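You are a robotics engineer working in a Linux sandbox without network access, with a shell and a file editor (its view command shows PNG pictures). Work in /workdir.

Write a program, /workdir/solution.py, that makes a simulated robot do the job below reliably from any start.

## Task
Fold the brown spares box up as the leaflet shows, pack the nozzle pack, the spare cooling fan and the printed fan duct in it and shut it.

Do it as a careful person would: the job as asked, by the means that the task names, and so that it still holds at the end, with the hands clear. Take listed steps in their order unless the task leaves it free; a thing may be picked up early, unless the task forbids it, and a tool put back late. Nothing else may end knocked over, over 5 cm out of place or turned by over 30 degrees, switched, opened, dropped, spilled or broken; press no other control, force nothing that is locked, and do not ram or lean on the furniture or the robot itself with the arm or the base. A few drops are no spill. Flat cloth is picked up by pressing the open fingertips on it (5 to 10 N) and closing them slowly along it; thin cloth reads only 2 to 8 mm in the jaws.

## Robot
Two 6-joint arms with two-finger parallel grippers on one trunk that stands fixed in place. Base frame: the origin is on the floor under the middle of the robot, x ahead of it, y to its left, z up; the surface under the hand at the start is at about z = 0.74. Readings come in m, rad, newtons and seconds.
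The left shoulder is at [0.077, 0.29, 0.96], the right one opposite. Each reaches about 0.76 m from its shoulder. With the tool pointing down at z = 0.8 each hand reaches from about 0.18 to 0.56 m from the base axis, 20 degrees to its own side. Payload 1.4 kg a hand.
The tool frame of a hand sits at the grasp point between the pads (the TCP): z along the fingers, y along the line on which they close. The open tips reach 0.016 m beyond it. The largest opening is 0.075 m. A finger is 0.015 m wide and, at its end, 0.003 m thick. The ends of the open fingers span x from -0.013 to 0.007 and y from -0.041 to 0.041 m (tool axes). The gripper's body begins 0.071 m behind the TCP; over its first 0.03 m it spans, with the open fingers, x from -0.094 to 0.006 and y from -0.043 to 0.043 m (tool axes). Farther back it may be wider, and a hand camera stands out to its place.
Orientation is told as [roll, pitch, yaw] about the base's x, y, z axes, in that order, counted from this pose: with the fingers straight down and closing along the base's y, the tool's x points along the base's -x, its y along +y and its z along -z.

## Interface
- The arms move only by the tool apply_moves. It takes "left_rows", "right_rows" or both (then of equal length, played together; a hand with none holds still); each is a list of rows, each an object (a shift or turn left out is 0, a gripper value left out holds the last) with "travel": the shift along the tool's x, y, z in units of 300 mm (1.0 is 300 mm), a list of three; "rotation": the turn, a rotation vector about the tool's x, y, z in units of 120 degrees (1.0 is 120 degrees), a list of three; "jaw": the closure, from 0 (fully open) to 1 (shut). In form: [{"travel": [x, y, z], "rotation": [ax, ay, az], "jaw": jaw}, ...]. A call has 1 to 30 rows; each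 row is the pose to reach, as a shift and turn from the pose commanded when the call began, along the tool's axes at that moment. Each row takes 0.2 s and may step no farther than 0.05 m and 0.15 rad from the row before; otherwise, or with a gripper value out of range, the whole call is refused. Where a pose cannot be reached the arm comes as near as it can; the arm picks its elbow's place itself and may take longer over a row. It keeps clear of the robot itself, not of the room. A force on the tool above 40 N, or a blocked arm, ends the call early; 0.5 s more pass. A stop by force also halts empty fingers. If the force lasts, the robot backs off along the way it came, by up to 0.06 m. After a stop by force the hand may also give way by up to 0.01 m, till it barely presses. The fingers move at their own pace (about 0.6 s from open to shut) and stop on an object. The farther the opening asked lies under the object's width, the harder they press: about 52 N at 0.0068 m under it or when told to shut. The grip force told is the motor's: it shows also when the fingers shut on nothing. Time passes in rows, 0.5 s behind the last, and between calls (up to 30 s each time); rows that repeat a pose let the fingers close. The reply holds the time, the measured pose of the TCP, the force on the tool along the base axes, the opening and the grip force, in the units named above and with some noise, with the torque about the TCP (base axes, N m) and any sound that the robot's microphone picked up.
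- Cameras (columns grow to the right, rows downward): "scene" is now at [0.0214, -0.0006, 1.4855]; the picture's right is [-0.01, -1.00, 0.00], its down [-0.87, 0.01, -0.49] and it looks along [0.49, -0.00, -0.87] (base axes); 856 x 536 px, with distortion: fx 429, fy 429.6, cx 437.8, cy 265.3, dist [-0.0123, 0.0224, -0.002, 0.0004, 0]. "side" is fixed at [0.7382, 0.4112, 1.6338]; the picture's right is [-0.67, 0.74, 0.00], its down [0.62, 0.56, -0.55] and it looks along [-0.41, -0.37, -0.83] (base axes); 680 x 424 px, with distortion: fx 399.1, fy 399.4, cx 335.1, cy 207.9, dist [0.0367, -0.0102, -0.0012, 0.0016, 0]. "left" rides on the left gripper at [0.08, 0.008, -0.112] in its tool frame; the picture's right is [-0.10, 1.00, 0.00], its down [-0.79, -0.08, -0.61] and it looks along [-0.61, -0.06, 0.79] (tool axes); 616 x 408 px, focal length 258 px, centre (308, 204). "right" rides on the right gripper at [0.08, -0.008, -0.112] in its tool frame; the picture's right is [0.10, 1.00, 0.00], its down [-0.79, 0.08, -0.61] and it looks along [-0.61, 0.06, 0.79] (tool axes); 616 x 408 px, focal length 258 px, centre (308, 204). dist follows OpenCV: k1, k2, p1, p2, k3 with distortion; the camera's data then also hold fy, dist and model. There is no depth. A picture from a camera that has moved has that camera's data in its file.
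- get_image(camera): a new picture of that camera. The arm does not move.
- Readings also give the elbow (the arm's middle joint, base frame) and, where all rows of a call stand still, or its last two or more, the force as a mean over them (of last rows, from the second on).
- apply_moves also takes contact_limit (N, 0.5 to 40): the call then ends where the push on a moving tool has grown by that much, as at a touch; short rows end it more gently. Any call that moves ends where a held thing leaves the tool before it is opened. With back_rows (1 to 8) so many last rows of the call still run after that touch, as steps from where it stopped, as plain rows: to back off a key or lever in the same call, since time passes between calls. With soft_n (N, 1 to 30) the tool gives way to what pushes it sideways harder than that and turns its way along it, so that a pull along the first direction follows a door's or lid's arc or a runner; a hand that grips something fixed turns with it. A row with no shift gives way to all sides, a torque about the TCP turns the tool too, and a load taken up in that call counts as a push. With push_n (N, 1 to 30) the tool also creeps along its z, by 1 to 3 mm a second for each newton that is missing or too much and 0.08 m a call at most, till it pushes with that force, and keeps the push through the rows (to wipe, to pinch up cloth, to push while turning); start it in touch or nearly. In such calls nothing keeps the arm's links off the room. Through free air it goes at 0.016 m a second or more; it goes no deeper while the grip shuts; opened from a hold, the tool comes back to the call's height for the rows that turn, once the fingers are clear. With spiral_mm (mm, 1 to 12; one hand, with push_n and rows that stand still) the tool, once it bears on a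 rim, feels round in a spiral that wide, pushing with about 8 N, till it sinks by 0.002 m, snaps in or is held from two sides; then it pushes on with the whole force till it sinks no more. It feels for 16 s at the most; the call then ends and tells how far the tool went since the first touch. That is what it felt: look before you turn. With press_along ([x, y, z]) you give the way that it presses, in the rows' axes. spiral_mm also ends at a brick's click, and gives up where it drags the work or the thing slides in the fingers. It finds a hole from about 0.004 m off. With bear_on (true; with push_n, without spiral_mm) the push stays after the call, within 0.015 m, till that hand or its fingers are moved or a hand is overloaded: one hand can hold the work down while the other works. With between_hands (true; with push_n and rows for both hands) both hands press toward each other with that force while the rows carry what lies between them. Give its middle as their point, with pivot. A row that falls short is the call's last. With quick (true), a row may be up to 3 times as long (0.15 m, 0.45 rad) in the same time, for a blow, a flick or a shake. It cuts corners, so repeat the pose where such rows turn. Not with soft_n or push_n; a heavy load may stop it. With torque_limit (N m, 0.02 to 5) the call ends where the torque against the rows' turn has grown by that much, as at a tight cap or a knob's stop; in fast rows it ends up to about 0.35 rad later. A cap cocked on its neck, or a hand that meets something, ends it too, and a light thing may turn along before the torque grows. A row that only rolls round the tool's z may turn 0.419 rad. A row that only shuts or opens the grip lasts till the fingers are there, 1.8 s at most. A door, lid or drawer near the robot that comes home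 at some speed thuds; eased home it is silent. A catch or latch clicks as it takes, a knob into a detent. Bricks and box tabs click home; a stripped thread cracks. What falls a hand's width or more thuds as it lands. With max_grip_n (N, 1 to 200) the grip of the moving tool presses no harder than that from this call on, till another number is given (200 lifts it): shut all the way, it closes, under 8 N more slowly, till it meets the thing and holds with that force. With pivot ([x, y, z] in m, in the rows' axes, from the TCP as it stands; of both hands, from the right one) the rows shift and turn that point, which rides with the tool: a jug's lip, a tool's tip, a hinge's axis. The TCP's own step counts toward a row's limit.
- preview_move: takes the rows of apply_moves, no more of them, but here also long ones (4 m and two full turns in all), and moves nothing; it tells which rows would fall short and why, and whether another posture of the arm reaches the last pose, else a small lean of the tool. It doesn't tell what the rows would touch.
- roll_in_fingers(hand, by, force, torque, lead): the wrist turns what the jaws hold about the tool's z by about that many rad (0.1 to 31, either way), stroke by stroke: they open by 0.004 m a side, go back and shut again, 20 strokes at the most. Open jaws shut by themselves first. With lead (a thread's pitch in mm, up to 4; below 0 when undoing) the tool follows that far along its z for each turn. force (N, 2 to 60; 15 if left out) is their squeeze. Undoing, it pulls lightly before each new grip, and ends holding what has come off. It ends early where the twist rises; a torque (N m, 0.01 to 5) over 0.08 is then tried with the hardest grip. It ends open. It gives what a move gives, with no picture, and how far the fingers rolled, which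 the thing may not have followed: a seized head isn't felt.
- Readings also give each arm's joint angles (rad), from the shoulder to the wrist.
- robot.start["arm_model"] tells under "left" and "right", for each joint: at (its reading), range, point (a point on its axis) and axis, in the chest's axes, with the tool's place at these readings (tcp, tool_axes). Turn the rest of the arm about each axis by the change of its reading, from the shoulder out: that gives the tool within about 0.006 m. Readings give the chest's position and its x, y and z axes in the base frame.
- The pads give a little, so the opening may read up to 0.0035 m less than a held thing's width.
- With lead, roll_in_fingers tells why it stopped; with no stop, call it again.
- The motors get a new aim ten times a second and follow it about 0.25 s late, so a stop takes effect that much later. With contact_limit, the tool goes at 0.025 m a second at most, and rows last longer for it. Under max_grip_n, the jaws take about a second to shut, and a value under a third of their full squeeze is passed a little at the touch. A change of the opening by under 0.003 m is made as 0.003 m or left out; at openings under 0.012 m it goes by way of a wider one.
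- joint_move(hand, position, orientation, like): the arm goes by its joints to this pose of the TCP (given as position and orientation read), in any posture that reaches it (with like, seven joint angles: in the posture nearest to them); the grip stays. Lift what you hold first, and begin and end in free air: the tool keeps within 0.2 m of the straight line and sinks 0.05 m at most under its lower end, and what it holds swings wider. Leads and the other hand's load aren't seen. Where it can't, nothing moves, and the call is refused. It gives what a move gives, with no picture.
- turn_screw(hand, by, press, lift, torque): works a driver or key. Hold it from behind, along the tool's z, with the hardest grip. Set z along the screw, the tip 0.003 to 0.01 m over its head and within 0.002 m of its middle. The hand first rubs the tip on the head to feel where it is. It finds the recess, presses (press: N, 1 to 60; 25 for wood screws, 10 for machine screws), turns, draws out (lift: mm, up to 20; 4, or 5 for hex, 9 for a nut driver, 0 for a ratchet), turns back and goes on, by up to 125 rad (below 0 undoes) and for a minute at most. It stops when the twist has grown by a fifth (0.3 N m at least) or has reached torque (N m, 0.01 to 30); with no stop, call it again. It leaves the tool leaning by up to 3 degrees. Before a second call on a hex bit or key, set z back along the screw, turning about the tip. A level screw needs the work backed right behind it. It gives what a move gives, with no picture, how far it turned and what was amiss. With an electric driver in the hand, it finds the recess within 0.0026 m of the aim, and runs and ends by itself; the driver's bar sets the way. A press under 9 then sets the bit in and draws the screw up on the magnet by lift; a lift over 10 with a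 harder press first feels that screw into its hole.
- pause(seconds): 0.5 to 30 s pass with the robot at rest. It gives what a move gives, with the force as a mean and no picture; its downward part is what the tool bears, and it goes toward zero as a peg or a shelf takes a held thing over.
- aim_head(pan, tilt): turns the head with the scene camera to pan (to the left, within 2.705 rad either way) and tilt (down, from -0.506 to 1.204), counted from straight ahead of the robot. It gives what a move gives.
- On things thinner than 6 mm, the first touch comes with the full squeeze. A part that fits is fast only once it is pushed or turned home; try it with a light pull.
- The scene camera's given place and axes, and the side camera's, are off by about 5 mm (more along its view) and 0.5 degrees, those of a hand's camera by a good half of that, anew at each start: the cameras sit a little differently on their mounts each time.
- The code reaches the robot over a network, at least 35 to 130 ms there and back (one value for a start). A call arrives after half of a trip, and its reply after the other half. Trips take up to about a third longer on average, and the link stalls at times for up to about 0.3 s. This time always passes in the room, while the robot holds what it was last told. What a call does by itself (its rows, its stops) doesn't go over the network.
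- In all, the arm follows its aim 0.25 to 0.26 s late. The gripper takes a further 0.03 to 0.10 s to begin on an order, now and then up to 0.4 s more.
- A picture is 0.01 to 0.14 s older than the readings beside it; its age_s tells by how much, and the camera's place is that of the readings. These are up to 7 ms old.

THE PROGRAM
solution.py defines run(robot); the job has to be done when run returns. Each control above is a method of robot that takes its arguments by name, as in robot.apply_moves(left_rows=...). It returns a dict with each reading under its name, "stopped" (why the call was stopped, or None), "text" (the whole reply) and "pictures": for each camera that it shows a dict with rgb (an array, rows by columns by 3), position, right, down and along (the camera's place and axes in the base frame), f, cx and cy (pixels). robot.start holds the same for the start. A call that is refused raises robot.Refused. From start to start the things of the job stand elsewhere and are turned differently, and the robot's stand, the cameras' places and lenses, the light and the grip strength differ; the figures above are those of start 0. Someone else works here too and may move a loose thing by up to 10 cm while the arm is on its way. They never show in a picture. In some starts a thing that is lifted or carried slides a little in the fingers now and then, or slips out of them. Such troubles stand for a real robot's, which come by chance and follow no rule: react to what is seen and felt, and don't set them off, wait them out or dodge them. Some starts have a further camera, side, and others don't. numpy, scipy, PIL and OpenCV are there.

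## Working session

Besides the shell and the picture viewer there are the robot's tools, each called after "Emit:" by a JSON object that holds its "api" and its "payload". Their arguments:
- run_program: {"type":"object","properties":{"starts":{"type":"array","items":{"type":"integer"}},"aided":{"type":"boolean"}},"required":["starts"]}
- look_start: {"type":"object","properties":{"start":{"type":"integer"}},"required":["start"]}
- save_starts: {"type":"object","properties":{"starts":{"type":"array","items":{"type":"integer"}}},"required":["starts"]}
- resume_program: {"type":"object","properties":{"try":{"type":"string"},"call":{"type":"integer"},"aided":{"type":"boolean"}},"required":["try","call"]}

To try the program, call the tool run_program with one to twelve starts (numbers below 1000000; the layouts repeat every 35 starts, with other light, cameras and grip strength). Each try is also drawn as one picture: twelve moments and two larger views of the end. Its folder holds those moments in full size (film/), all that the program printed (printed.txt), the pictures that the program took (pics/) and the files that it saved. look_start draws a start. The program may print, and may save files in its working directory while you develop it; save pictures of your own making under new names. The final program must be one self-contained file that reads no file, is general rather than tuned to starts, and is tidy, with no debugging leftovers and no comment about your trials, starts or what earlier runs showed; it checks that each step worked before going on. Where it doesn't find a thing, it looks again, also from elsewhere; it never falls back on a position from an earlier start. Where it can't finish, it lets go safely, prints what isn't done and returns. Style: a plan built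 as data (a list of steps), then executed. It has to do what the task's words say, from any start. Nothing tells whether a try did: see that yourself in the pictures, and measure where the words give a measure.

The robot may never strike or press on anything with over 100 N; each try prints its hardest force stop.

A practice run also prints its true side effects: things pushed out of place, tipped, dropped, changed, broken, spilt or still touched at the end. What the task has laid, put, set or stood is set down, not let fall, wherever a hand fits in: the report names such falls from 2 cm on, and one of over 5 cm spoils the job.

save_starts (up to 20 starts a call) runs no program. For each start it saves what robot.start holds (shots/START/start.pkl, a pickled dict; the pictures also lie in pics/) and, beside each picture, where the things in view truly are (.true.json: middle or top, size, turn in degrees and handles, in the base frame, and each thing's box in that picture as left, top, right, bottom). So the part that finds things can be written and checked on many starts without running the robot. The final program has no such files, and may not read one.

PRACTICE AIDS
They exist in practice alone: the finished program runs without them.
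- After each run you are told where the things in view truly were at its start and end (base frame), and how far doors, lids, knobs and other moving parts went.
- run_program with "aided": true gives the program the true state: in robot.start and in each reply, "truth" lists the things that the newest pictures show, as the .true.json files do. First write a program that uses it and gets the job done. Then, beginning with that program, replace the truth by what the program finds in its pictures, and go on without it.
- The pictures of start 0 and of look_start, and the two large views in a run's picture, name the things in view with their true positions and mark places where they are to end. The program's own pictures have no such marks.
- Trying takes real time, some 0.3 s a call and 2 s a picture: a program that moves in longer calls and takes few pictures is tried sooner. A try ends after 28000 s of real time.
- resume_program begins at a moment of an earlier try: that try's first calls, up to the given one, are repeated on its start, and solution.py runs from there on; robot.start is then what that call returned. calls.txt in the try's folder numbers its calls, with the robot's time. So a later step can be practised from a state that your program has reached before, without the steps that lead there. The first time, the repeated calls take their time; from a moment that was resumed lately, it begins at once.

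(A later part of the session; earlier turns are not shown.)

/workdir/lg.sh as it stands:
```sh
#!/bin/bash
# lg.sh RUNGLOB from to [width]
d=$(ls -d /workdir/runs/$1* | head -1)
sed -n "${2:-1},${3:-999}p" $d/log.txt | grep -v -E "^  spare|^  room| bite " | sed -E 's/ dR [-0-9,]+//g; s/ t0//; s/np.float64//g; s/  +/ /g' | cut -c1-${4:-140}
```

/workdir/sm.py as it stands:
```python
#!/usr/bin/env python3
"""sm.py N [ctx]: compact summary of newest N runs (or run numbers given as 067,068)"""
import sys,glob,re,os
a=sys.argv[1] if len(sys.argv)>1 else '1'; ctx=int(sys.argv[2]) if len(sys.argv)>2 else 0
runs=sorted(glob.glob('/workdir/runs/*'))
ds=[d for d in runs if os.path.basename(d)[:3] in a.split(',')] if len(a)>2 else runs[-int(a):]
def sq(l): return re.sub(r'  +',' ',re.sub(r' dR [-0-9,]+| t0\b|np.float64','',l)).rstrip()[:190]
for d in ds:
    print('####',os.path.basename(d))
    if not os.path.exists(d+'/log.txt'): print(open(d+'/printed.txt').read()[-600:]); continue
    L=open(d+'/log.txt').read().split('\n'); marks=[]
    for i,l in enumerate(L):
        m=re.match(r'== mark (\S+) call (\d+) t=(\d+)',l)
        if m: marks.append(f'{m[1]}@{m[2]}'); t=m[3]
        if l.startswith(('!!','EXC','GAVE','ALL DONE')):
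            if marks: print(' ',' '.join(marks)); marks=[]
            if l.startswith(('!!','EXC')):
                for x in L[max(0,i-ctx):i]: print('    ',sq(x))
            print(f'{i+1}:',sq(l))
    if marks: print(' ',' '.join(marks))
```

Emit:
{"api": "run_program", "payload": {"starts": [34,6,19,12], "aided": true}}

```text
start 34: the program ran to its end; ended at 1511 s after 502 calls; force stops 0; side effects: none; picture: runs/070_start34/film.png
truly, at the start (base frame, m): brown spares box middle [0.385, 0.283, 0.741], turned -163.0 degrees; nozzle pack middle [0.536, -0.095, 0.758], turned -86.0 degrees; brown spares box inside top [0.386, 0.281, 0.743], turned -163.0 degrees; spare cooling fan middle [0.367, -0.106, 0.759], turned -86.0 degrees; printed fan duct middle [0.452, -0.101, 0.759], turned -86.0 degrees; brown spares box right side middle [0.279, 0.25, 0.741], turned to 0.0 degrees (shut 90.0, open 0.0); brown spares box right back ear middle [0.307, 0.161, 0.741], turned to 0.0 degrees (shut 90.0, open 0.0); brown spares box back wall middle [0.413, 0.193, 0.741], turned to -0.0 degrees (shut 90.0, open 0.0); brown spares box right front ear middle [0.251, 0.341, 0.741], turned to -0.0 degrees (shut 90.0, open 0.0); brown spares box front wall middle [0.358, 0.372, 0.741], turned to -0.0 degrees (shut 90.0, open 0.0); brown spares box right lid wing middle [0.344, 0.076, 0.741], turned to 0.0 degrees (shut 90.0, open 0.0); brown spares box wall top middle [0.35, 0.399, 0.741], turned to -0.0 degrees (shut 90.0, open 0.0); brown spares box lid middle [0.439, 0.108, 0.741], turned to -0.0 degrees (shut 90.0, open 0.0); brown spares box left side middle [0.492, 0.315, 0.741], turned to -0.0 degrees (shut 90.0, open 0.0); brown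 spares box inner wall middle [0.342, 0.425, 0.741], turned to -0.0 degrees (shut 90.0, open 0.0); brown spares box left back ear middle [0.519, 0.226, 0.741], turned to 0.0 degrees (shut 90.0, open 0.0)
truly, at the end (base frame, m): brown spares box middle [0.413, 0.139, 0.741], turned 2.0 degrees; nozzle pack middle [0.413, 0.116, 0.752], turned 4.0 degrees; brown spares box inside top [0.413, 0.141, 0.743], turned 2.0 degrees; spare cooling fan middle [0.444, 0.172, 0.753], turned 2.0 degrees; printed fan duct middle [0.382, 0.168, 0.753], turned -87.0 degrees; brown spares box left back ear middle [0.351, 0.202, 0.766], turned to 89.5 degrees (shut 90.0, open 0.0); brown spares box back wall middle [0.41, 0.209, 0.766], turned to 87.5 degrees (shut 90.0, open 0.0); brown spares box right back ear middle [0.469, 0.207, 0.766], turned to 89.4 degrees (shut 90.0, open 0.0); brown spares box lid middle [0.413, 0.146, 0.79], turned to 92.7 degrees (shut 90.0, open 0.0); brown spares box left lid wing middle [0.334, 0.14, 0.772], turned to 99.1 degrees (shut 90.0, open 0.0); brown spares box left side middle [0.326, 0.135, 0.766], turned to 89.8 degrees (shut 90.0, open 0.0); brown spares box right lid wing middle [0.491, 0.146, 0.772], turned to 101.9 degrees (shut 90.0, open 0.0)
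truly, parts that move: brown spares box right side turns from 90 (shut) to 0 (open) degrees: 0 at the start, 0 to 147.7 on the way, 89.8 at the end; brown spares box right back ear turns from 90 (shut) to 0 (open) degrees: 0 at the start, -32.6 to 154 on the way, 89.4 at the end; brown spares box back wall turns from 90 (shut) to 0 (open) degrees: -0 at the start, -2 to 90.6 on the way, 87.5 at the end; brown spares box right front ear turns from 90 (shut) to 0 (open) degrees: -0 at the start, -32.5 to 153.8 on the way, 89.6 at the end; brown spares box front wall turns from 90 (shut) to 0 (open) degrees: -0 at the start, -0.1 to 90.6 on the way, 89.4 at the end; brown spares box right lid wing turns from 90 (shut) to 0 (open) degrees: 0 at the start, 0 to 170.6 on the way, 101.9 at the end; brown spares box wall top turns from 90 (shut) to 0 (open) degrees: -0 at the start, -0 to 91.7 on the way, 89.5 at the end; brown spares box lid turns from 90 (shut) to 0 (open) degrees: -0 at the start, -0 to 95.2 on the way, 92.7 at the end
fold an ear in: a move fell short
fold an ear in: a move fell short
shut the lid: the lid is not shut

start 6: the program ran to its end; ended at 1477 s after 542 calls; force stops 0; side effects: none; picture: runs/070_start6/film.png
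truly, at the start (base frame, m): brown spares box middle [0.509, 0.134, 0.741], turned 7.0 degrees; nozzle pack middle [0.643, -0.327, 0.758], turned 151.0 degrees; brown spares box inside top [0.509, 0.135, 0.743], turned 7.0 degrees; spare cooling fan middle [0.726, -0.178, 0.759], turned 151.0 degrees; printed fan duct middle [0.684, -0.253, 0.759], turned 151.0 degrees; brown spares box left side middle [0.399, 0.12, 0.741], turned to -0.0 degrees (shut 90.0, open 0.0); brown spares box left front ear middle [0.411, 0.026, 0.741], turned to -0.0 degrees (shut 90.0, open 0.0); brown spares box left back ear middle [0.388, 0.213, 0.741], turned to 0.0 degrees (shut 90.0, open 0.0); brown spares box front wall middle [0.521, 0.041, 0.741], turned to -0.0 degrees (shut 90.0, open 0.0); brown spares box left lid wing middle [0.387, 0.305, 0.741], turned to 0.0 degrees (shut 90.0, open 0.0); brown spares box wall top middle [0.524, 0.013, 0.741], turned to -0.0 degrees (shut 90.0, open 0.0); brown spares box back wall middle [0.498, 0.227, 0.741], turned to -0.0 degrees (shut 90.0, open 0.0); brown spares box inner wall middle [0.528, -0.014, 0.741], turned to 0.0 degrees (shut 90.0, open 0.0); brown spares box lid middle [0.487, 0.315, 0.741], turned to -0.0 degrees (shut 90.0, open 0.0); brown spares box right side middle [0.62, 0.147, 0.741], turned to -0.0 degrees (shut 90.0, open 0.0); brown spares box right front ear middle [0.631, 0.053, 0.741], turned to -0.0 degrees (shut 90.0, open 0.0)
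truly, at the end (base frame, m): brown spares box middle [0.449, 0.104, 0.742], turned 1.0 degrees; nozzle pack middle [0.643, -0.327, 0.758], turned 151.0 degrees; brown spares box inside top [0.449, 0.106, 0.743], turned 1.0 degrees; spare cooling fan middle [0.726, -0.178, 0.759], turned 151.0 degrees; printed fan duct middle [0.684, -0.253, 0.759], turned 151.0 degrees; brown spares box left back ear middle [0.383, 0.168, 0.771], turned to 91.4 degrees (shut 90.0, open 0.0); brown spares box left side middle [0.357, 0.103, 0.766], turned to 78.7 degrees (shut 90.0, open 0.0); brown spares box back wall middle [0.447, 0.198, 0.742], turned to -0.1 degrees (shut 90.0, open 0.0); brown spares box right back ear middle [0.51, 0.171, 0.77], turned to 89.8 degrees (shut 90.0, open 0.0); brown spares box left lid wing middle [0.345, 0.288, 0.742], turned to 0.0 degrees (shut 90.0, open 0.0); brown spares box lid middle [0.445, 0.287, 0.742], turned to -0.0 degrees (shut 90.0, open 0.0); brown spares box left front ear middle [0.387, 0.034, 0.771], turned to 83.6 degrees (shut 90.0, open 0.0); brown spares box inner wall middle [0.45, 0.017, 0.796], turned to 93.1 degrees (shut 90.0, open 0.0); brown spares box right side middle [0.539, 0.106, 0.766], turned to 81.4 degrees (shut 90.0, open 0.0); brown spares box wall top middle [0.451, -0.001, 0.78], turned to 5.7 degrees (shut 90.0, open 0.0); brown spares box front wall middle [0.45, 0.018, 0.759], turned to 46.1 degrees (shut 90.0, open 0.0)
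truly, parts that move: brown spares box left side turns from 90 (shut) to 0 (open) degrees: -0 at the start, -0 to 134.5 on the way, 78.7 at the end; brown spares box left front ear turns from 90 (shut) to 0 (open) degrees: -0 at the start, -0.8 to 154.3 on the way, 83.6 at the end; brown spares box left back ear turns from 90 (shut) to 0 (open) degrees: 0 at the start, -0.6 to 154.4 on the way, 91.4 at the end; brown spares box front wall turns from 90 (shut) to 0 (open) degrees: -0 at the start, -0.2 to 92.8 on the way, 46.1 at the end; brown spares box left lid wing turns from 90 (shut) to 0 (open) degrees: 0 at the start, 0 to 0 on the way, 0 at the end; brown spares box wall top turns from 90 (shut) to 0 (open) degrees: -0 at the start, -0.2 to 16.2 on the way, 5.7 at the end; brown spares box back wall turns from 90 (shut) to 0 (open) degrees: -0 at the start, -0.6 to 0.2 on the way, -0.1 at the end; brown spares box inner wall turns from 90 (shut) to 0 (open) degrees: 0 at the start, 0 to 154.7 on the way, 93.1 at the end
roll the front wall over till its tabs click: the tabs are not in their slots
roll the front wall over till its tabs click: the tabs are not in their slots
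roll the front wall over till its tabs click: the tabs are not in their slots
roll the front wall over till its tabs click: the tabs are not in their slots
roll the front wall over till its tabs click: the tabs are not in their slots

start 19: the program ran to its end; ended at 1739 s after 565 calls; force stops 1, the hardest at 40 N; side effects: nozzle pack was let fall 3 cm into its place; picture: runs/070_start19/film.png
truly, at the start (base frame, m): brown spares box middle [0.53, 0.062, 0.741], turned 38.0 degrees; nozzle pack middle [0.605, -0.226, 0.758], turned -73.0 degrees; brown spares box inside top [0.529, 0.064, 0.743], turned 38.0 degrees; spare cooling fan middle [0.442, -0.275, 0.759], turned -73.0 degrees; printed fan duct middle [0.523, -0.25, 0.759], turned -73.0 degrees; brown spares box left lid wing middle [0.337, 0.146, 0.741], turned to 0.0 degrees (shut 90.0, open 0.0); brown spares box left back ear middle [0.385, 0.067, 0.741], turned to 0.0 degrees (shut 90.0, open 0.0); brown spares box lid middle [0.417, 0.206, 0.741], turned to -0.0 degrees (shut 90.0, open 0.0); brown spares box back wall middle [0.472, 0.136, 0.741], turned to -0.0 degrees (shut 90.0, open 0.0); brown spares box lid flap middle [0.366, 0.272, 0.741], turned to 0.0 degrees (shut 90.0, open 0.0); brown spares box left side middle [0.443, -0.006, 0.741], turned to 0.0 degrees (shut 90.0, open 0.0); spares order board middle [0.518, -0.252, 0.744], turned -73.0 degrees; brown spares box right lid wing middle [0.495, 0.27, 0.741], turned to 0.0 degrees (shut 90.0, open 0.0); brown spares box left front ear middle [0.501, -0.081, 0.741], turned to -0.0 degrees (shut 90.0, open 0.0); brown spares box right back ear middle [0.56, 0.204, 0.741], turned to 0.0 degrees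 (shut 90.0, open 0.0); brown spares box front wall middle [0.588, -0.011, 0.741], turned to -0.0 degrees (shut 90.0, open 0.0)
truly, at the end (base frame, m): brown spares box middle [0.439, 0.128, 0.741], turned 3.0 degrees; nozzle pack middle [0.421, 0.088, 0.762], turned 1.0 degrees; brown spares box inside top [0.439, 0.13, 0.743], turned 3.0 degrees; spare cooling fan middle [0.468, 0.142, 0.753], turned 1.0 degrees; printed fan duct middle [0.408, 0.161, 0.753], turned 92.0 degrees; brown spares box lid flap middle [0.431, 0.285, 0.904], turned to 62.5 degrees (shut 90.0, open 0.0); brown spares box left lid wing middle [0.354, 0.245, 0.844], turned to 100.5 degrees (shut 90.0, open 0.0); brown spares box lid middle [0.432, 0.264, 0.832], turned to 14.3 degrees (shut 90.0, open 0.0); brown spares box right lid wing middle [0.512, 0.254, 0.844], turned to 100.0 degrees (shut 90.0, open 0.0); brown spares box left back ear middle [0.377, 0.19, 0.766], turned to 90.8 degrees (shut 90.0, open 0.0); brown spares box back wall middle [0.435, 0.215, 0.759], turned to 45.6 degrees (shut 90.0, open 0.0); spares order board middle [0.519, -0.252, 0.744], turned -73.0 degrees; brown spares box right back ear middle [0.495, 0.197, 0.766], turned to 90.8 degrees (shut 90.0, open 0.0); brown spares box left side middle [0.353, 0.124, 0.766], turned to 89.6 degrees (shut 90.0, open 0.0)
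truly, parts that move: brown spares box left lid wing turns from 90 (shut) to 0 (open) degrees: 0 at the start, 0 to 168.5 on the way, 100.5 at the end; brown spares box left back ear turns from 90 (shut) to 0 (open) degrees: 0 at the start, -9.1 to 154 on the way, 90.8 at the end; brown spares box lid turns from 90 (shut) to 0 (open) degrees: -0 at the start, -0.2 to 30.8 on the way, 14.3 at the end; brown spares box back wall turns from 90 (shut) to 0 (open) degrees: -0 at the start, -0.7 to 90.6 on the way, 45.6 at the end; brown spares box lid flap turns from 90 (shut) to 0 (open) degrees: 0 at the start, 0 to 114 on the way, 62.5 at the end; brown spares box left side turns from 90 (shut) to 0 (open) degrees: 0 at the start, 0 to 138.9 on the way, 89.6 at the end; brown spares box right lid wing turns from 90 (shut) to 0 (open) degrees: 0 at the start, 0 to 167.3 on the way, 100 at the end; brown spares box left front ear turns from 90 (shut) to 0 (open) degrees: -0 at the start, -9.1 to 154.1 on the way, 89.6 at the end
raise the near side: the box is not as it was thought to be
raise the near side: the box is not as it was thought to be
raise the near side: the box is not as it was thought to be
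pack the nozzle pack: stopped in row 18 (right hand): the held thing left the tool; the commanded pose is now the measured one
pack the nozzle pack: the nozzle pack has left the fingers
pack the nozzle pack: the nozzle pack is not to be seen

start 12: the program ran to its end; ended at 1839 s after 676 calls; force stops 1, the hardest at 40 N; side effects: spares box lid is still touched; picture: runs/070_start12/film.png
truly, at the start (base frame, m): brown spares box middle [0.452, 0.287, 0.741], turned 16.0 degrees; nozzle pack middle [0.468, -0.05, 0.758], turned 56.0 degrees; brown spares box inside top [0.451, 0.289, 0.743], turned 16.0 degrees; spare cooling fan middle [0.609, -0.146, 0.759], turned 56.0 degrees; printed fan duct middle [0.539, -0.098, 0.759], turned 56.0 degrees; brown spares box left side middle [0.345, 0.257, 0.741], turned to -0.0 degrees (shut 90.0, open 0.0); brown spares box left front ear middle [0.371, 0.166, 0.741], turned to -0.0 degrees (shut 90.0, open 0.0); brown spares box left back ear middle [0.32, 0.347, 0.741], turned to 0.0 degrees (shut 90.0, open 0.0); brown spares box front wall middle [0.478, 0.197, 0.741], turned to -0.0 degrees (shut 90.0, open 0.0); brown spares box back wall middle [0.426, 0.378, 0.741], turned to -0.0 degrees (shut 90.0, open 0.0); brown spares box wall top middle [0.485, 0.17, 0.741], turned to -0.0 degrees (shut 90.0, open 0.0); brown spares box inner wall middle [0.493, 0.144, 0.741], turned to -0.0 degrees (shut 90.0, open 0.0); brown spares box left lid wing middle [0.304, 0.438, 0.741], turned to 0.0 degrees (shut 90.0, open 0.0); brown spares box lid middle [0.402, 0.463, 0.741], turned to 0.0 degrees (shut 90.0, open 0.0); brown spares box right side middle [0.559, 0.318, 0.741], turned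 to -0.0 degrees (shut 90.0, open 0.0); brown spares box right front ear middle [0.585, 0.227, 0.741], turned to -0.0 degrees (shut 90.0, open 0.0)
truly, at the end (base frame, m): brown spares box middle [0.413, 0.143, 0.741], turned -2.0 degrees; brown spares box inside top [0.413, 0.145, 0.743], turned -2.0 degrees; spare cooling fan middle [0.447, 0.179, 0.753], turned 88.0 degrees; printed fan duct middle [0.384, 0.177, 0.753], turned 176.0 degrees; brown spares box wall top middle [0.41, 0.077, 0.79], turned to 91.6 degrees (shut 90.0, open 0.0); brown spares box inner wall middle [0.41, 0.081, 0.766], turned to 87.9 degrees (shut 90.0, open 0.0); brown spares box front wall middle [0.41, 0.074, 0.766], turned to 89.4 degrees (shut 90.0, open 0.0); brown spares box lid flap middle [0.41, 0.086, 0.764], turned to 84.0 degrees (shut 90.0, open 0.0); brown spares box lid middle [0.413, 0.15, 0.787], turned to 95.3 degrees (shut 90.0, open 0.0); brown spares box back wall middle [0.415, 0.213, 0.766], turned to 87.6 degrees (shut 90.0, open 0.0); brown spares box left front ear middle [0.353, 0.08, 0.766], turned to 89.6 degrees (shut 90.0, open 0.0); brown spares box right front ear middle [0.467, 0.075, 0.766], turned to 89.6 degrees (shut 90.0, open 0.0); brown spares box right back ear middle [0.474, 0.207, 0.766], turned to 89.4 degrees (shut 90.0, open 0.0); brown spares box left back ear middle [0.356, 0.212, 0.766], turned to 89.4 degrees (shut 90.0, open 0.0); brown spares box right lid wing middle [0.492, 0.145, 0.769], turned to 99.6 degrees (shut 90.0, open 0.0); brown spares box left lid wing middle [0.333, 0.151, 0.769], turned to 97.7 degrees (shut 90.0, open 0.0)
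truly, parts that move: brown spares box left side turns from 90 (shut) to 0 (open) degrees: -0 at the start, -0 to 135.8 on the way, 89.8 at the end; brown spares box left front ear turns from 90 (shut) to 0 (open) degrees: -0 at the start, -2.8 to 154.8 on the way, 89.6 at the end; brown spares box left back ear turns from 90 (shut) to 0 (open) degrees: 0 at the start, -2.8 to 154.6 on the way, 89.4 at the end; brown spares box front wall turns from 90 (shut) to 0 (open) degrees: -0 at the start, -0.2 to 92.7 on the way, 89.4 at the end; brown spares box back wall turns from 90 (shut) to 0 (open) degrees: -0 at the start, -0.6 to 90.6 on the way, 87.6 at the end; brown spares box wall top turns from 90 (shut) to 0 (open) degrees: -0 at the start, -0.1 to 94.1 on the way, 91.6 at the end; brown spares box inner wall turns from 90 (shut) to 0 (open) degrees: -0 at the start, -0 to 154.8 on the way, 87.9 at the end; brown spares box left lid wing turns from 90 (shut) to 0 (open) degrees: 0 at the start, 0 to 164.9 on the way, 97.7 at the end
shut the lid: the lid is not shut
shut the lid: the flap does not go in
shut the lid: the flap does not go in
shut the lid: the flap does not go in
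shut the lid: the flap does not go in
```

```bash
cd /workdir; ./sm.py 070 3
```

```text
#### 070_start12
  0@6 1@19 2@24 3@58 4@66 5@67 6@79 7@79 8@105 9@121 10@128 11@143 12@161 13@177 14@194 15@202 16@226 17@234 18@289 19@305 20@337 21@361 22@376 23@395 24@396 25@409 26@423 27@437
     479 home 86 l:-1,29,53 e -1,3,2 F -1,2,16 g56/4 | r:-0,-94,64 e -0,-2,-2 F 0,1,-1 g0/46 | box -7,-0,-1 y-1
     481 off l:-0,80,93 e 1,2,-0 F -0,-1,-1 g75/0 | r:-0,-94,64 e -0,-2,-2 F 2,1,-1 g0/45 | box -7,-1,-1 y-1
      look 484 l 252/366 1,3,1 [0/0] flap=60/84
367: !! SETBACK the lid is not shut shut_lid
     527 push 12 51 l:2,18,93 e 2,-11,29 F 0,0,21 g53/0 | r:-1,-59,57 e -1,1,0 F -4,-4,-1 g1/0 | box -2,0,-1 y0
     529 push 15 51 l:1,18,93 e 1,-11,29 F -1,1,25 g53/0 | r:-0,-60,58 e -0,0,1 F -6,-5,-1 g1/0 | box -2,0,-1 y0
     531 push 18 50 l:2,18,94 e 2,-11,29 F -1,0,28 g53/0 | r:-1,-60,57 e -1,0,-0 F -4,-1,-1 g1/0 | box -2,0,-1 y0
392: !! SETBACK the flap does not go in tuck_flap < shut_lid
     574 push 12 53 l:1,10,97 e 1,-19,32 F -0,0,21 g54/0 | r:-1,-59,59 e -1,1,2 F -4,-3,0 g0/0 | box -2,1,-0 y1
     576 push 15 52 l:1,10,98 e 1,-19,33 F 0,-1,25 g54/0 | r:-2,-58,58 e -2,2,1 F -3,-3,0 g0/0 | box -2,1,-0 y1
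     578 push 18 52 l:0,10,98 e 0,-19,33 F 1,-1,28 g53/0 | r:-2,-58,58 e -2,2,1 F -5,-5,-1 g0/0 | box -2,1,-0 y1
420: !! SETBACK the flap does not go in tuck_flap < shut_lid
     623 push 12 52 l:1,12,97 e 1,-17,32 F 2,-1,21 g53/0 | r:1,-62,60 e 1,-2,3 F 0,0,0 g0/46 | box -1,1,-0 y0
     625 push 15 52 l:0,10,98 e 0,-19,33 F -1,-1,24 g53/0 | r:-0,-60,60 e -0,-0,3 F 0,0,-0 g0/45 | box -1,1,-0 y0
     627 push 18 52 l:1,11,98 e 1,-18,33 F 1,-0,27 g53/0 | r:-0,-60,61 e -0,0,4 F 6,5,-0 g0/45 | box -1,1,-0 y0
447: !! SETBACK the flap does not go in tuck_flap < shut_lid
     671 push 12 50 l:2,14,98 e 2,-15,33 F 0,0,22 g54/0 | r:-2,-59,57 e -2,1,-0 F -4,-4,-0 g0/0 | box -0,0,-0 y0
     673 push 15 50 l:2,14,99 e 2,-15,34 F -1,0,25 g54/0 | r:-2,-60,56 e -2,0,-1 F -4,-2,-0 g0/0 | box -0,0,-0 y0
     675 push 18 50 l:2,14,99 e 2,-15,35 F -1,-0,29 g53/0 | r:-1,-59,58 e -1,1,1 F -3,-2,0 g0/0 | box -0,0,-0 y0
474: !! SETBACK the flap does not go in tuck_flap < shut_lid
476: GAVE UP
#### 070_start19
  0@6 1@19 2@24 3@48 4@56 5@57 6@68
     -- 7 raise the near side @68
      pinch sideL start 0 inset 3 0 -1 0 40 [44. 39. 51.]
      look 70 l 73/179 8,-1,-0 [4/34]
65: !! SETBACK the box is not as it was thought to be look < pinch < raise_panel < raise_side
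      spare fan duct 0.91 520,-247,749 288
      pinch sideL start 0 inset 3 0 1 0 40 [44. 39. 51.]
      look 84 l 63/156 -1,-2,1 [2/34]
75: !! SETBACK the box is not as it was thought to be look < pinch < raise_panel < raise_side
      look 104 l 89/118 1,2,0 [25/32]
      pinch sideL start 16 inset 16 0 -1 0 40 [68. 40. 55.]
      look 107 l 47/149 -2,-0,-1 [3/34]
91: !! SETBACK the box is not as it was thought to be look < pinch < raise_panel < raise_side
  7@151 8@159 9@175 10@182 11@199 12@216 13@232 14@248 15@256 16@288 17@295 18@344 19@368 20@418 21@450 22@466 23@481 24@482 25@497 26@511
      reseat 99 240 -0,-7,0
      look 533 r 240/366 3,7,-0 [0/9] back=57/46
      >> 534 stopped in row 18 (right hand): the held thing left the tool; the commanded pose is now the measured one
425: !! SETBACK stopped in row 18 (right hand): the held thing left the tool; the commanded pose is now th play < follow < set_spare_down < <genexpr> < pack
      look 544 l 340/511 1,-1,1 [3/20] back=54/46 lid=3/14 wingR=107/100
      room 0.106 0.722,0.110,-5.280 board 0.91 516,-250,740 105 edge 0.343
      look 548 r 239/463 1,-2,-2 [14/27] back=53/46
432: !! SETBACK the nozzle pack has left the fingers set_spare_down < <genexpr> < pack
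      spare nozzle pack 0.35 437,95,749 152
      spare nozzle pack 0.37 432,96,749 156
      spare nozzle pack 0.35 430,98,749 152
441: !! SETBACK the nozzle pack is not to be seen search < recover
      spare nozzle pack 0.35 430,98,749 152
     !! SETBACK the nozzle pack is not to be seen search < recover
     564 at l:-117,352,236 e -1,-2,-3 F 2,1,1 g75/0 | r:-170,-605,238 e -2,0,-1 F 2,-1,-1 g74/0 | box 3,-5,-0 y-0
443: EXC RuntimeError('too many setbacks') setback_log:2344 < carry_out:2228 < steps:2349 < <lambda>:2352
#### 070_start34
  0@6 1@19 2@24 3@48 4@57 5@58 6@71 7@71 8@96 9@112 10@112 11@127
      bend fearR 117,-106,180,1 [ -3. 155.]
      pin (((-72.0), -100, 1.4), 135, -20, 0) 0.15
      >> 131 right hand out of reach, approached as far as the arm can: row 18 (row 18: the arm would meet the other arm; short by 0.006 m and 0.017 rad)
115: !! SETBACK a move fell short play < swing < go_to_posture < go < pin < bend_ear < fold_ear
      look 151 l 270/396 -3,2,-1 [94/102]
     153 grip 2.2 l:90,-111,29 e -0,1,-1 F -2,1,1 g2/51 | box 4,-2,1 y-0 fearR=-3
      >> 154 left hand out of reach, approached as far as the arm can: row 21 (row 21: the arm would meet the other arm; short by 0.005 m and 0.105 rad)
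130: !! SETBACK a move fell short play < follow < bend_ear < fold_ear
  12@186 13@202 14@219 15@227 16@251 17@259 18@308 19@324 20@349 21@373 22@388 23@403 24@404 25@417 26@430 27@443
     483 home 93 l:-4,32,48 e -4,6,-3 F -3,3,9 g54/1 | r:-1,-92,62 e -1,-0,-4 F 3,2,-1 g0/39 | box -4,-1,-0 y0
     485 off l:-4,81,88 e 0,-1,0 F 0,-1,-0 g75/0 | r:-1,-93,62 e -1,-1,-4 F 3,1,-1 g0/40 | box -4,-1,-0 y-1 back=88
      look 488 l 340/451 6,0,0 [0/0]
374: !! SETBACK the lid is not shut shut_lid
  28@502
381: ALL DONE
#### 070_start6
  0@6 1@19 2@24 3@56 4@63 5@64 6@75 7@75 8@100 9@124 10@124 11@140 12@157 13@173 14@189 15@197 16@221 17@228
     276 press 32 l:66,-66,50 e -4,-3,-1 F -2,1,33 g0/39 | r:6,-43,54 e 21,24,40 F -1,-0,7 g8/0 | box 5,-4,-1 y0 fearR=96 fearL=96
     279 off l:71,44,120 e 2,-2,1 F 1,-0,-0 g0/39 | r:8,-60,113 e 2,-4,-1 F 0,0,-1 g75/0 | box 5,-4,0 y0 inner=93 top=6 front=46 fearL=83 fearR=84 sideR=81 sideL=79
      look 282 l 400/496 3,-2,-1 [12/20] top=26/6 inner=74/93
217: !! SETBACK the tabs are not in their slots lock_roll
     342 press 32 l:67,-64,48 e -3,-0,-3 F -2,0,34 g0/39 | r:9,-45,55 e 25,21,41 F 1,1,5 g9/0 | box 6,-3,-0 y0 fearR=94 front=62 fearL=96 sideR=92
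     345 off l:71,46,118 e 1,-1,-1 F 1,-0,-1 g0/39 | r:11,-63,114 e 2,-5,-1 F 0,1,-1 g75/0 | box 6,-3,1 y0 inner=93 top=6 front=45 fearL=84 fearR=84 sideR=81 sideL=79
      look 348 l 396/499 3,-1,-1 [12/23] top=25/6 inner=74/93
248: !! SETBACK the tabs are not in their slots lock_roll
     408 press 32 l:65,-56,39 e -5,7,-12 F -1,1,33 g0/37 | r:2,-42,51 e 19,23,37 F 1,1,5 g8/0 | box 4,-5,-0 y-0 inner=116 front=77
     411 off l:69,47,120 e 1,0,1 F 1,-0,-1 g0/37 | r:-0,-56,110 e -0,-1,-1 F 5,4,-2 g75/0 | box 4,-39,1 y-0 inner=93 fearL=85 front=53 fearR=86 sideL=79 sideR=81
      look 414 l 354/486 2,31,-1 [0/7]
281: !! SETBACK the tabs are not in their slots lock_roll
     471 press 32 l:65,-59,39 e -5,5,-12 F -1,0,32 g0/39 | r:5,-41,53 e 22,25,39 F 0,-0,6 g9/0 | box 4,-5,-0 y-0
     474 off l:69,46,119 e 1,-0,0 F -1,-0,-1 g0/40 | r:6,-57,112 e 1,-3,-2 F -1,-1,-2 g75/0 | box 4,-5,1 y-0 inner=93 front=48 fearL=84 fearR=84 sideR=81 sideL=79
      look 477 l 355/446 3,-0,-1 [0/7] top=25/6 inner=72/93
313: !! SETBACK the tabs are not in their slots lock_roll
     535 press 32 l:65,-59,38 e -5,5,-13 F -3,2,33 g0/39 | r:7,-42,54 e 24,24,40 F 0,-1,5 g9/0 | box 4,-4,-0 y-1 front=68
     538 off l:68,44,117 e 0,-2,-2 F 0,-0,-0 g0/39 | r:9,-59,114 e 2,-3,-0 F -1,1,-1 g75/0 | box 4,-4,1 y-1 inner=93 front=46 fearL=84 fearR=84 sideR=81 sideL=79
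      look 541 l 351/444 1,-1,-1 [0/7] top=25/6 inner=72/93
345: !! SETBACK the tabs are not in their slots lock_roll
347: GAVE UP
```

```bash
cd /workdir; ./lg.sh 070_start6 150 217 170; echo; grep -n "roll the front" runs/070_start34/log.txt
```

```text
178 pinned r:73,-98,4 e 1,2,2 F -6,-3,10 g0/39 | box 5,-4,1 y0 
 look 179 l 191/228 -0,1,1 [0/0] 
181 grip 2.0 l:-93,96,29 e 0,-4,-0 F 1,-1,1 g2/51 | box 3,-3,1 y0 
183 bent l:-72,38,31 e 1,4,0 F 3,0,3 g2/51 | r:73,-98,4 e 2,2,3 F -1,-1,11 g0/39 | box 3,-3,-0 y0 bearL=154 sideL=88
188 off l:-54,64,66 e 1,-1,-0 F 0,-0,-1 g24/0 | box 3,-3,1 y0 bearL=92 sideL=79
 look 189 l 405/490 1,0,-0 [51/52] 
== mark 14 call 189 t=650
-- 15 curl the inner wall @189
 pinch inner start 52 inset 53 -5 1 -15 30 [170. 30. 14.]
 look 191 l 163/194 -3,-2,1 [90/93] 
194 bent l:-7,-83,6 e -2,-11,5 F -2,-2,23 g11/6 | box 3,-3,1 y-0 inner=155 top=16
196 off l:-7,-78,63 e -2,-6,-1 F -1,-0,-1 g67/0 | box 3,-2,1 y-0 inner=92 top=6
 look 197 l 166/173 0,1,-0 [74/77] 
== mark 15 call 197 t=681
-- 16 raise the front wall @197
 pinch front start 0 inset 12 -20 1 0 45 [56. 45. 63.]
 look 199 l 285/353 -0,-2,0 [12/26] 
 >> 202 stopped in row 10 (left hand): the held thing left the tool; the commanded pose is now the measured one
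203 off l:-18,-53,81 e 2,4,-11 F -2,1,-2 g75/0 | box 2,-2,1 y-1 inner=93 fearL=89 front=21 sideL=77
 look 204 l 222/271 5,-3,-0 [18/22] top=-3/5
 pinch front start 23 inset 15 -15 1 0 50 [85. 49. 55.]
 look 207 l 256/312 -2,-0,-1 [8/21] top=-4/5 inner=101/93
210 bent l:-16,-68,8 e -1,-14,7 F 1,-4,20 g50/8 | box 4,-5,1 y-0 front=78 inner=89 fearL=94
212 off l:-16,-58,85 e -1,-4,0 F 1,-1,-3 g65/0 | box 4,-2,1 y-0 front=42
 look 213 l 197/252 1,-2,-0 [18/29] top=-7/5 inner=98/89
 pinch front start 45 inset 22 -15 1 0 50 [91. 30. 47.]
 look 215 l 277/360 -3,0,0 [20/45] top=-6/5 inner=98/89
218 bent l:-16,-50,5 e -1,-3,4 F -2,-0,23 g42/3 | box 4,-6,-0 y-0 front=93 inner=84 fearL=104 fearR=108 sideL=79
220 off l:-15,-50,87 e -0,-3,-0 F -1,0,-1 g70/0 | box 4,-6,1 y-0 front=53 fearL=92 fearR=92
 look 221 l 223/295 0,4,1 [20/33] top=-9/5 inner=96/84
== mark 16 call 221 t=755
-- 17 lay the box between the arms @221
 slide ('sideL', 0, 0, 1) 2 1 444,140,741
 look 223 l 251/375 1,-4,0 [7/9] top=-11/5 inner=99/84
225 grip 2.0 l:-94,7,30 e -1,1,-1 F 0,-0,1 g2/51 | box 2,-3,-0 y-0 
226 slid l:-70,-77,31 e -1,2,-1 F -1,3,1 g2/51 | box 26,-84,1 y2 
 look 228 l 265/339 2,-2,-0 [8/9] top=-13/5 inner=101/84
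228 off l:-100,5,70 e 0,1,-1 F 1,0,-1 g30/0 | box 3,-5,1 y-0 
== mark 17 call 228 t=771
-- 18 roll the front wall over till its tabs click @228
 pin ((0, 150, 1.4), 0, 15, 0) 0.6
 look 230 l 261/311 1,1,-0 [2/2] 
231 pinned l:-2,149,3 e -2,-1,1 F 2,-0,13 g0/39 | box 4,-5,1 y-1 
 staple (1, 0, -45) 0.7131900680635069
 look 234 r 205/221 -1,3,0 [2/5] top=-10/5 inner=99/84
239 wall 0.1,1.2,-1.7 r:-15,-94,40 e 0,3,2 F 2,2,1 g34/0 | box 4,-4,0 y0 inner=103 front=58 fearL=94
240 wall 0.1,1.2,-1.7 r:-15,-90,40 e -0,-0,-2 F -3,-5,3 g34/1 | box 4,-4,0 y0 front=63 fearL=101
244 wall -0.2,1.7,-1.2 r:-15,-81,43 e -0,-1,-1 F -1,-3,-1 g34/1 | box 4,-4,0 y0 inner=100 front=73 fearL=111 fearR=94
248 wall -0.9,2.0,-0.4 r:-15,-72,42 e 0,-1,-2 F 1,-1,1 g34/0 | box 4,-4,0 y0 inner=93 front=88 fearL=102 fearR=92 sideL=80
249 tuck r:-11,-33,55 e 4,9,19 F -5,-7,10 g34/4 | box 4,-4,-1 y0 front=92 fearL=106 fearR=101 sideL=83
251 close r:-1,-59,60 e 14,7,42 F -4,-2,13 g9/5 | box 5,-4,-1 y0 inner=99 fearL=104 fearR=99 sideL=85
253 squeeze r:4,-53,55 e 19,13,37 F -0,-1,8 g0/40 | box 5,-3,0 y0 inner=112 top=8 front=66 fearL=88 fearR=88 sideL=90
256 loose r:8,-44,55 e 23,22,41 F -1,-1,7 g12/0 | box 5,-3,0 y0 front=62 sideR=90
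 press (70, 70, 22) 0.5647116650112918
 look 258 l 140/266 -1,-1,0 [0/22] front=93/62 top=43/7
261 press 22 l:69,-65,55 e -1,-2,4 F -0,1,24 g0/40 | r:8,-45,55 e 23,21,41 F -1,-1,6 g12/0 | box 5,-4,-1 y0 
264 press 26 l:68,-65,55 e -2,-2,4 F -0,1,28 g0/40 | r:7,-43,54 e 22,23,40 F -0,-1,6 g10/0 | box 5,-4,-1 y0 fearR=92 fearL=92
267 press 26 l:68,-65,55 e -2,-2,4 F 1,1,28 g0/40 | r:7,-43,54 e 22,23,40 F -0,-1,5 g10/0 | box 5,-4,-1 y0 
270 press 28 l:66,-65,50 e -4,-1,-1 F -0,1,30 g0/39 | r:7,-43,54 e 22,23,40 F -2,-3,7 g10/0 | box 5,-4,-1 y0 fearR=94 front=64 fearL=94 sideR=92 sideL=91
273 press 28 l:67,-65,50 e -3,-1,-1 F 0,1,28 g0/39 | r:6,-42,54 e 22,24,40 F -0,-0,6 g8/0 | box 5,-4,-1 y0 
276 press 32 l:66,-66,50 e -4,-3,-1 F -2,1,33 g0/39 | r:6,-43,54 e 21,24,40 F -1,-0,7 g8/0 | box 5,-4,-1 y0 fearR=96 fearL=96
279 off l:71,44,120 e 2,-2,1 F 1,-0,-0 g0/39 | r:8,-60,113 e 2,-4,-1 F 0,0,-1 g75/0 | box 5,-4,0 y0 inner=93 top=6 front=46 fearL=83 fearR=84 sideR=81 sideL=79
 look 282 l 400/496 3,-2,-1 [12/20] top=26/6 inner=74/93
!! SETBACK the tabs are not in their slots lock_roll

208:-- 18 roll the front wall over till its tabs click @259
```

```bash
cd /workdir; for s in 12 19; do n=$(grep -n "roll the front" runs/070_start$s/log.txt | head -1 | cut -d: -f1); echo "## $s"; head -$n runs/070_start$s/log.txt | grep -o -E "(side[LR]|fear[LR])=-?[0-9]+( |$)" | tac | sort -s -u -t= -k1,1 | tr -d '\n'; echo; ./lg.sh 070_start$s $((n+4)) $((n+17)) 150; done; ./lg.sh 070_start6 45 110 150 | grep -v look
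```

```text
## 12
fearL=92 fearR=92sideL=81sideR=81
237 pinned l:-1,152,3 e -1,2,2 F 0,1,13 g0/45 | box -3,1,1 y0 
 staple (1, 0, -45) 0.7399610490931763
 look 240 r 182/365 -3,2,-2 [9/45] inner=33/92
245 wall -0.6,-0.2,-0.6 r:-15,-98,39 e 0,2,3 F -0,-1,4 g34/0 | box -4,1,1 y0 top=2 inner=109 front=54
249 wall -1.7,0.5,-0.4 r:-14,-90,42 e 1,0,1 F 3,1,-1 g34/1 | box -4,1,1 y0 front=63 fearL=102 fearR=104
252 wall -0.7,2.0,-1.7 r:-16,-81,42 e -1,-0,-2 F -1,-3,2 g34/0 | box -4,1,-0 y0 inner=104 front=77 sideL=82
256 wall -1.1,2.3,-1.0 r:-15,-72,41 e 0,-1,-2 F 3,-0,1 g34/1 | box -4,1,1 y0 inner=98 front=91 fearL=92 fearR=92 sideL=81
257 tuck r:-12,-37,47 e 3,6,10 F -2,-4,8 g34/1 | box -4,1,-0 y0 top=7 inner=112 fearL=90 fearR=90
259 close r:-13,-58,36 e 2,8,18 F -4,-5,11 g18/48 | box -4,1,-0 y0 top=32 inner=119 sideL=86
261 squeeze r:-13,-64,35 e 2,2,17 F -3,-2,8 g8/43 | box -4,1,1 y0 top=56 inner=123 sideL=88
263 loose r:-8,-60,31 e 7,6,17 F -1,-1,5 g14/3 | box 1,5,-0 y0 top=45 sideR=88
 press (55, 70, 22) 0.583650135555903
 look 265 l 249/272 -3,-1,-1 [22/22] 
268 press 22 l:53,-63,55 e -2,0,4 F 0,1,23 g0/44 | r:-8,-60,31 e 7,6,17 F -0,-1,4 g13/0 | box 1,5,0 y0 top=60 inner=110
## 19
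fearL=92 fearR=92sideL=83sideR=83
 staple (1, 0, -45) 0.7108692447878133
 look 301 r 173/203 -1,-3,-7 [0/2] top=-11/1 inner=100/90
305 wall 0.0,2.8,-2.9 r:-2,-101,48 e 13,-3,10 F 0,-4,5 g34/1 | box 5,-3,0 y1 inner=93
306 wall 0.0,2.8,-2.9 r:-13,-88,48 e 2,2,6 F -1,-5,2 g34/0 | box 5,-3,0 y1 front=69
307 wall 0.0,2.8,-2.9 r:-11,-73,52 e 4,7,8 F -1,-3,4 g34/0 | box 5,-3,0 y1 front=85
308 wall 0.0,2.8,-2.9 r:-16,-71,39 e -1,0,-4 F -0,-4,2 g34/0 | box 5,-3,-1 y1 inner=98 front=88
309 tuck r:-20,-37,34 e -5,6,-3 F -1,-2,3 g34/1 | box 5,-3,-1 y1 inner=124 top=6 fearL=90 sideL=84 fearR=90
311 close r:-21,-62,25 e -6,4,7 F -2,-0,7 g12/30 | box 5,-3,-1 y1 top=45 front=90 sideL=87
313 squeeze r:-20,-65,24 e -5,1,6 F -2,-2,4 g8/59 | box 5,-3,0 y1 inner=123 top=57
315 loose r:-14,-60,22 e 1,6,8 F -2,-0,2 g12/4 | box 12,2,0 y1 top=50
 press (55, 70, 22) 0.5876597395518126
 look 317 l 214/280 -5,-3,-0 [23/23] 
320 press 22 l:53,-64,53 e -2,-1,2 F 2,1,23 g0/46 | r:-13,-60,19 e 3,7,5 F -1,-1,2 g15/0 | box 11,1,0 y1 inner=111 top=59 sideR=88
323 press 26 l:52,-65,52 e -3,-1,1 F 2,-0,27 g0/46 | r:-13,-61,19 e 3,5,5 F -1,-0,2 g10/0 | box 11,1,0 y1 inner=109 top=69
 53 bent l:-61,-25,6 e -3,0,5 F -3,1,23 g23/6 | box 2,-5,-0 y-0 sideL=115
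 55 off l:-60,-28,65 e -2,-3,-0 F 0,-0,-1 g50/0 | box 2,-5,1 y-0 sideL=78
== mark 3 call 56 t=161
-- 4 lay the box ready @56
 slide ('sideL', 0, 0, 1) 2 1 447,210,741
 60 grip 2.0 l:-92,5,30 e -1,-1,-2 F 1,-1,-0 g2/51 | box 2,-4,1 y-1 sideL=80
 61 slid l:-148,102,30 e -3,-0,-2 F 2,-2,-1 g2/52 | box -56,75,1 y-11 
 63 off l:-95,8,72 e -1,-2,1 F 1,0,-2 g30/0 | box 5,-2,1 y-1 sideL=78
== mark 4 call 63 t=176
-- 5 clear the way @63
== mark 5 call 64 t=182
-- 6 gauge the right arm @64
== mark 6 call 75 t=210
-- 7 raise the near side @75
== mark 7 call 75 t=210
-- 8 raise the far side @75
 pinch sideR start 0 inset 3 0 1 0 45 [50. 45. 50.]
 80 bent l:92,0,6 e 9,0,4 F 8,0,19 g46/6 | box 7,-2,-0 y0 sideR=49
 82 off l:83,-2,66 e -1,-2,0 F 1,-1,-2 g61/0 | box 5,-2,1 y0 sideR=20
 pinch sideR start 22 inset 17 -20 -1 0 60 [148. 60. 11.]
 88 bent l:77,-18,4 e 8,2,2 F 5,2,23 g43/9 | box -4,-3,-0 y-1 sideR=86
 90 off l:71,-15,66 e 2,5,0 F 3,-2,-2 g33/0 | box -15,-1,1 y-1 sideR=50
 pinch sideR start 50 inset 31 0 1 0 60 [148. 30. 19.]
 97 bent l:66,-1,6 e 11,-1,4 F 5,-0,17 g16/6 | box 4,-4,-0 y0 sideR=137 bearR=-4 fearR=-4
 99 off l:56,-1,66 e 1,-1,0 F 1,-0,-1 g47/0 | box 2,-4,1 y0 sideR=81 bearR=-1 fearR=-1
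== mark 8 call 100 t=314
-- 9 crease the inner wall @100
 pinch inner start 0 inset 3 -15 1 0 45 [50. 44. 48.]
105 bent l:-15,-128,7 e -0,-7,6 F 1,-3,24 g44/6 | box 4,-5,1 y0 inner=45 top=2
107 off l:-17,-127,63 e -2,-5,0 F 0,-1,-1 g58/0 | box 4,-4,1 y0 inner=23 top=-0
 pinch inner start 22 inset 20 -15 1 0 60 [90. 48. 48.]
 >> 113 stopped in row 12 (left hand): the held thing left the tool; the commanded pose is now the measured one
114 off l:-12,-100,62 e 3,5,-11 F -4,1,0 g75/0 | box 6,6,1 y-1 inner=40
 pinch inner start 40 inset 27 0 1 0 60 [96. 30. 43.]
121 bent l:-2,-101,4 e -2,-3,2 F 1,-1,24 g38/0 | box 5,-4,1 y-0 inner=91 top=8
123 off l:0,-100,63 e 0,-2,-0 F 7,-2,-1 g67/0 | box 5,-4,1 y-0 inner=52 top=0
== mark 9 call 124 t=390
-- 10 draw the box near @124
```

```bash
cd /workdir; ls runs/070_start12/ov | tail -22 | tr '\n' ' '; python3 dev/mont.py runs/070_start12/ov/484_left.png runs/070_start34/ov/488_left.png runs/070_start12/ov/49*_left.png -c 2 -s 1; ./lg.sh 070_start12 345 380 160
```

```text
418_right.png 423_right.png 432_right.png 437_right.png 439_right.png 453_right.png 484_left.png 491_left.png 495_right.png 508_right.png 539_left.png 540_left.png 544_right.png 556_right.png 586_left.png 587_left.png 591_right.png 603_right.png 635_left.png 636_left.png 640_right.png 652_right.png  look 439 r 350/530 -0,0,-1 [33/37] 
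440 pinned r:5,-65,54 e 5,1,4 F -2,-2,13 g0/45 | box -4,1,-1 y1 
442 swept l:1,101,143 e 1,3,-2 F 3,3,-1 g62/0 | r:5,-65,54 e 5,0,4 F -1,1,12 g0/45 | box -4,1,-1 y1 lid=22 back=65
444 swept 0.2,-0.8,-0.3 l:1,49,126 e 1,1,1 F 4,2,-0 g62/0 | r:5,-65,54 e 5,0,4 F -0,0,12 g0/45 | box -4,1,0 y1 lid=27 back=85
448 swept 0.6,-1.2,-2.8 l:1,35,88 e 1,-0,-0 F -2,-1,3 g62/1 | r:5,-65,54 e 5,0,4 F -0,-0,12 g0/45 | box -4,1,-1 y1 lid=45 back=90
450 swept 0.9,-1.7,-3.5 l:1,30,72 e 1,0,2 F 0,2,4 g55/1 | r:5,-65,54 e 5,0,4 F 0,1,11 g0/45 | box -4,1,-1 y-0 lid=65
 paddle {'pitch': 0}
 look 453 r 185/340 2,-1,-1 [0/0] 
 tuck 64,60,91
459 flap -0.9,2.0,0.3 l:2,30,72 e 2,-0,3 F 0,2,5 g55/1 | r:2,-75,65 e 2,-3,-3 F 9,4,-2 g0/45 | box -4,1,-1 y-1 flap=81
464 flap -1.4,2.3,1.5 l:1,30,73 e 1,-1,5 F -0,2,5 g55/0 | r:0,-61,66 e 0,0,2 F 10,5,-0 g0/45 | box -5,-0,-1 y-1 flap=104 lid=62
468 low l:0,31,71 e 0,1,2 F 0,2,3 g55/0 | r:-1,-58,57 e -1,2,-0 F -2,-4,0 g0/45 | box -6,-0,-1 y-2 back=88 lid=69
470 push 5 67 l:1,32,66 e 1,3,1 F -1,1,6 g55/1 | r:-9,-63,54 e -9,-3,-3 F -4,-4,0 g0/45 | box -6,-0,-1 y-2 flap=95 back=86 lid=79 bearL=89 bearR=89
472 push 7 75 l:1,33,60 e 1,4,-5 F 1,0,6 g55/1 | r:-8,-60,57 e -8,-0,-0 F 1,1,0 g0/45 | box -6,3,-1 y-1 flap=91 lid=86
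474 push 9 87 l:-4,34,52 e -4,5,-13 F 0,1,6 g55/2 | r:-5,-44,62 e -5,16,5 F -10,-7,0 g0/44 | box -11,5,-1 y-1 back=88 lid=95 flap=84
475 out l:-4,33,52 e -4,6,-6 F -2,3,7 g55/3 | r:-3,-92,62 e -3,0,-4 F -6,-4,1 g0/45 | box -10,3,-1 y-1 
476 home 88 l:-2,30,51 e -2,4,0 F -2,2,10 g55/2 | r:-2,-92,63 e -2,-0,-3 F 0,-0,-1 g0/45 | box -7,-0,-1 y-1 
477 home 88 l:-2,30,52 e -2,4,1 F -1,2,11 g55/3 | r:-0,-94,64 e -0,-2,-2 F 1,1,1 g0/46 | box -7,-0,-1 y-1 
478 home 87 l:-2,29,52 e -2,3,1 F -2,3,12 g55/4 | r:-0,-94,64 e -0,-2,-2 F -0,1,-1 g0/46 | box -7,-0,-1 y-1 
479 home 86 l:-1,29,53 e -1,3,2 F -1,2,16 g56/4 | r:-0,-94,64 e -0,-2,-2 F 0,1,-1 g0/46 | box -7,-0,-1 y-1 
481 off l:-0,80,93 e 1,2,-0 F -0,-1,-1 g75/0 | r:-0,-94,64 e -0,-2,-2 F 2,1,-1 g0/45 | box -7,-1,-1 y-1 
 look 484 l 252/366 1,3,1 [0/0] flap=60/84
!! SETBACK the lid is not shut shut_lid
484 at l:-57,87,222 e 1,0,2 F 6,-1,1 g75/0 | r:-92,-622,239 e -2,0,-1 F 1,0,0 g75/0 | box -5,2,-1 y0 
 box 0.88 417,138,740 -6
 look 491 l 286/385 8,1,-1 [0/0] flap=60/84
 sweep (-1, 0) 0.4050052031261304
 pin ((0, -65.7, 50.4), 0, -45, 0) 0.29
 look 495 r 272/417 -2,2,0 [0/0] wingL=81/98 flap=50/84
496 pinned r:1,-62,55 e 1,4,5 F 0,1,13 g0/0 | box -2,0,-1 y0 
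498 swept l:1,-9,105 e 1,2,-0 F 1,0,2 g63/0 | r:2,-63,55 e 2,3,5 F -2,-0,13 g0/0 | box -2,0,-1 y0 
502 swept 0.7,-0.4,-3.3 l:-1,0,93 e -1,-1,5 F -6,-3,7 g63/0 | r:2,-63,55 e 2,3,5 F -0,1,11 g0/0 | box -2,0,-1 y0 
504 swept 0.4,1.6,-3.6 l:-0,2,98 e -0,-21,25 F -1,-7,10 g63/0 | r:2,-63,56 e 2,3,5 F -1,0,11 g0/0 | box -2,0,-1 y0 
505 swept 0.4,1.6,-3.6 l:2,19,91 e 2,-11,21 F -1,-4,8 g54/0 | r:2,-63,56 e 2,3,5 F -1,1,11 g0/0 | box -2,0,-1 y0 
 paddle {'pitch': 0}
```

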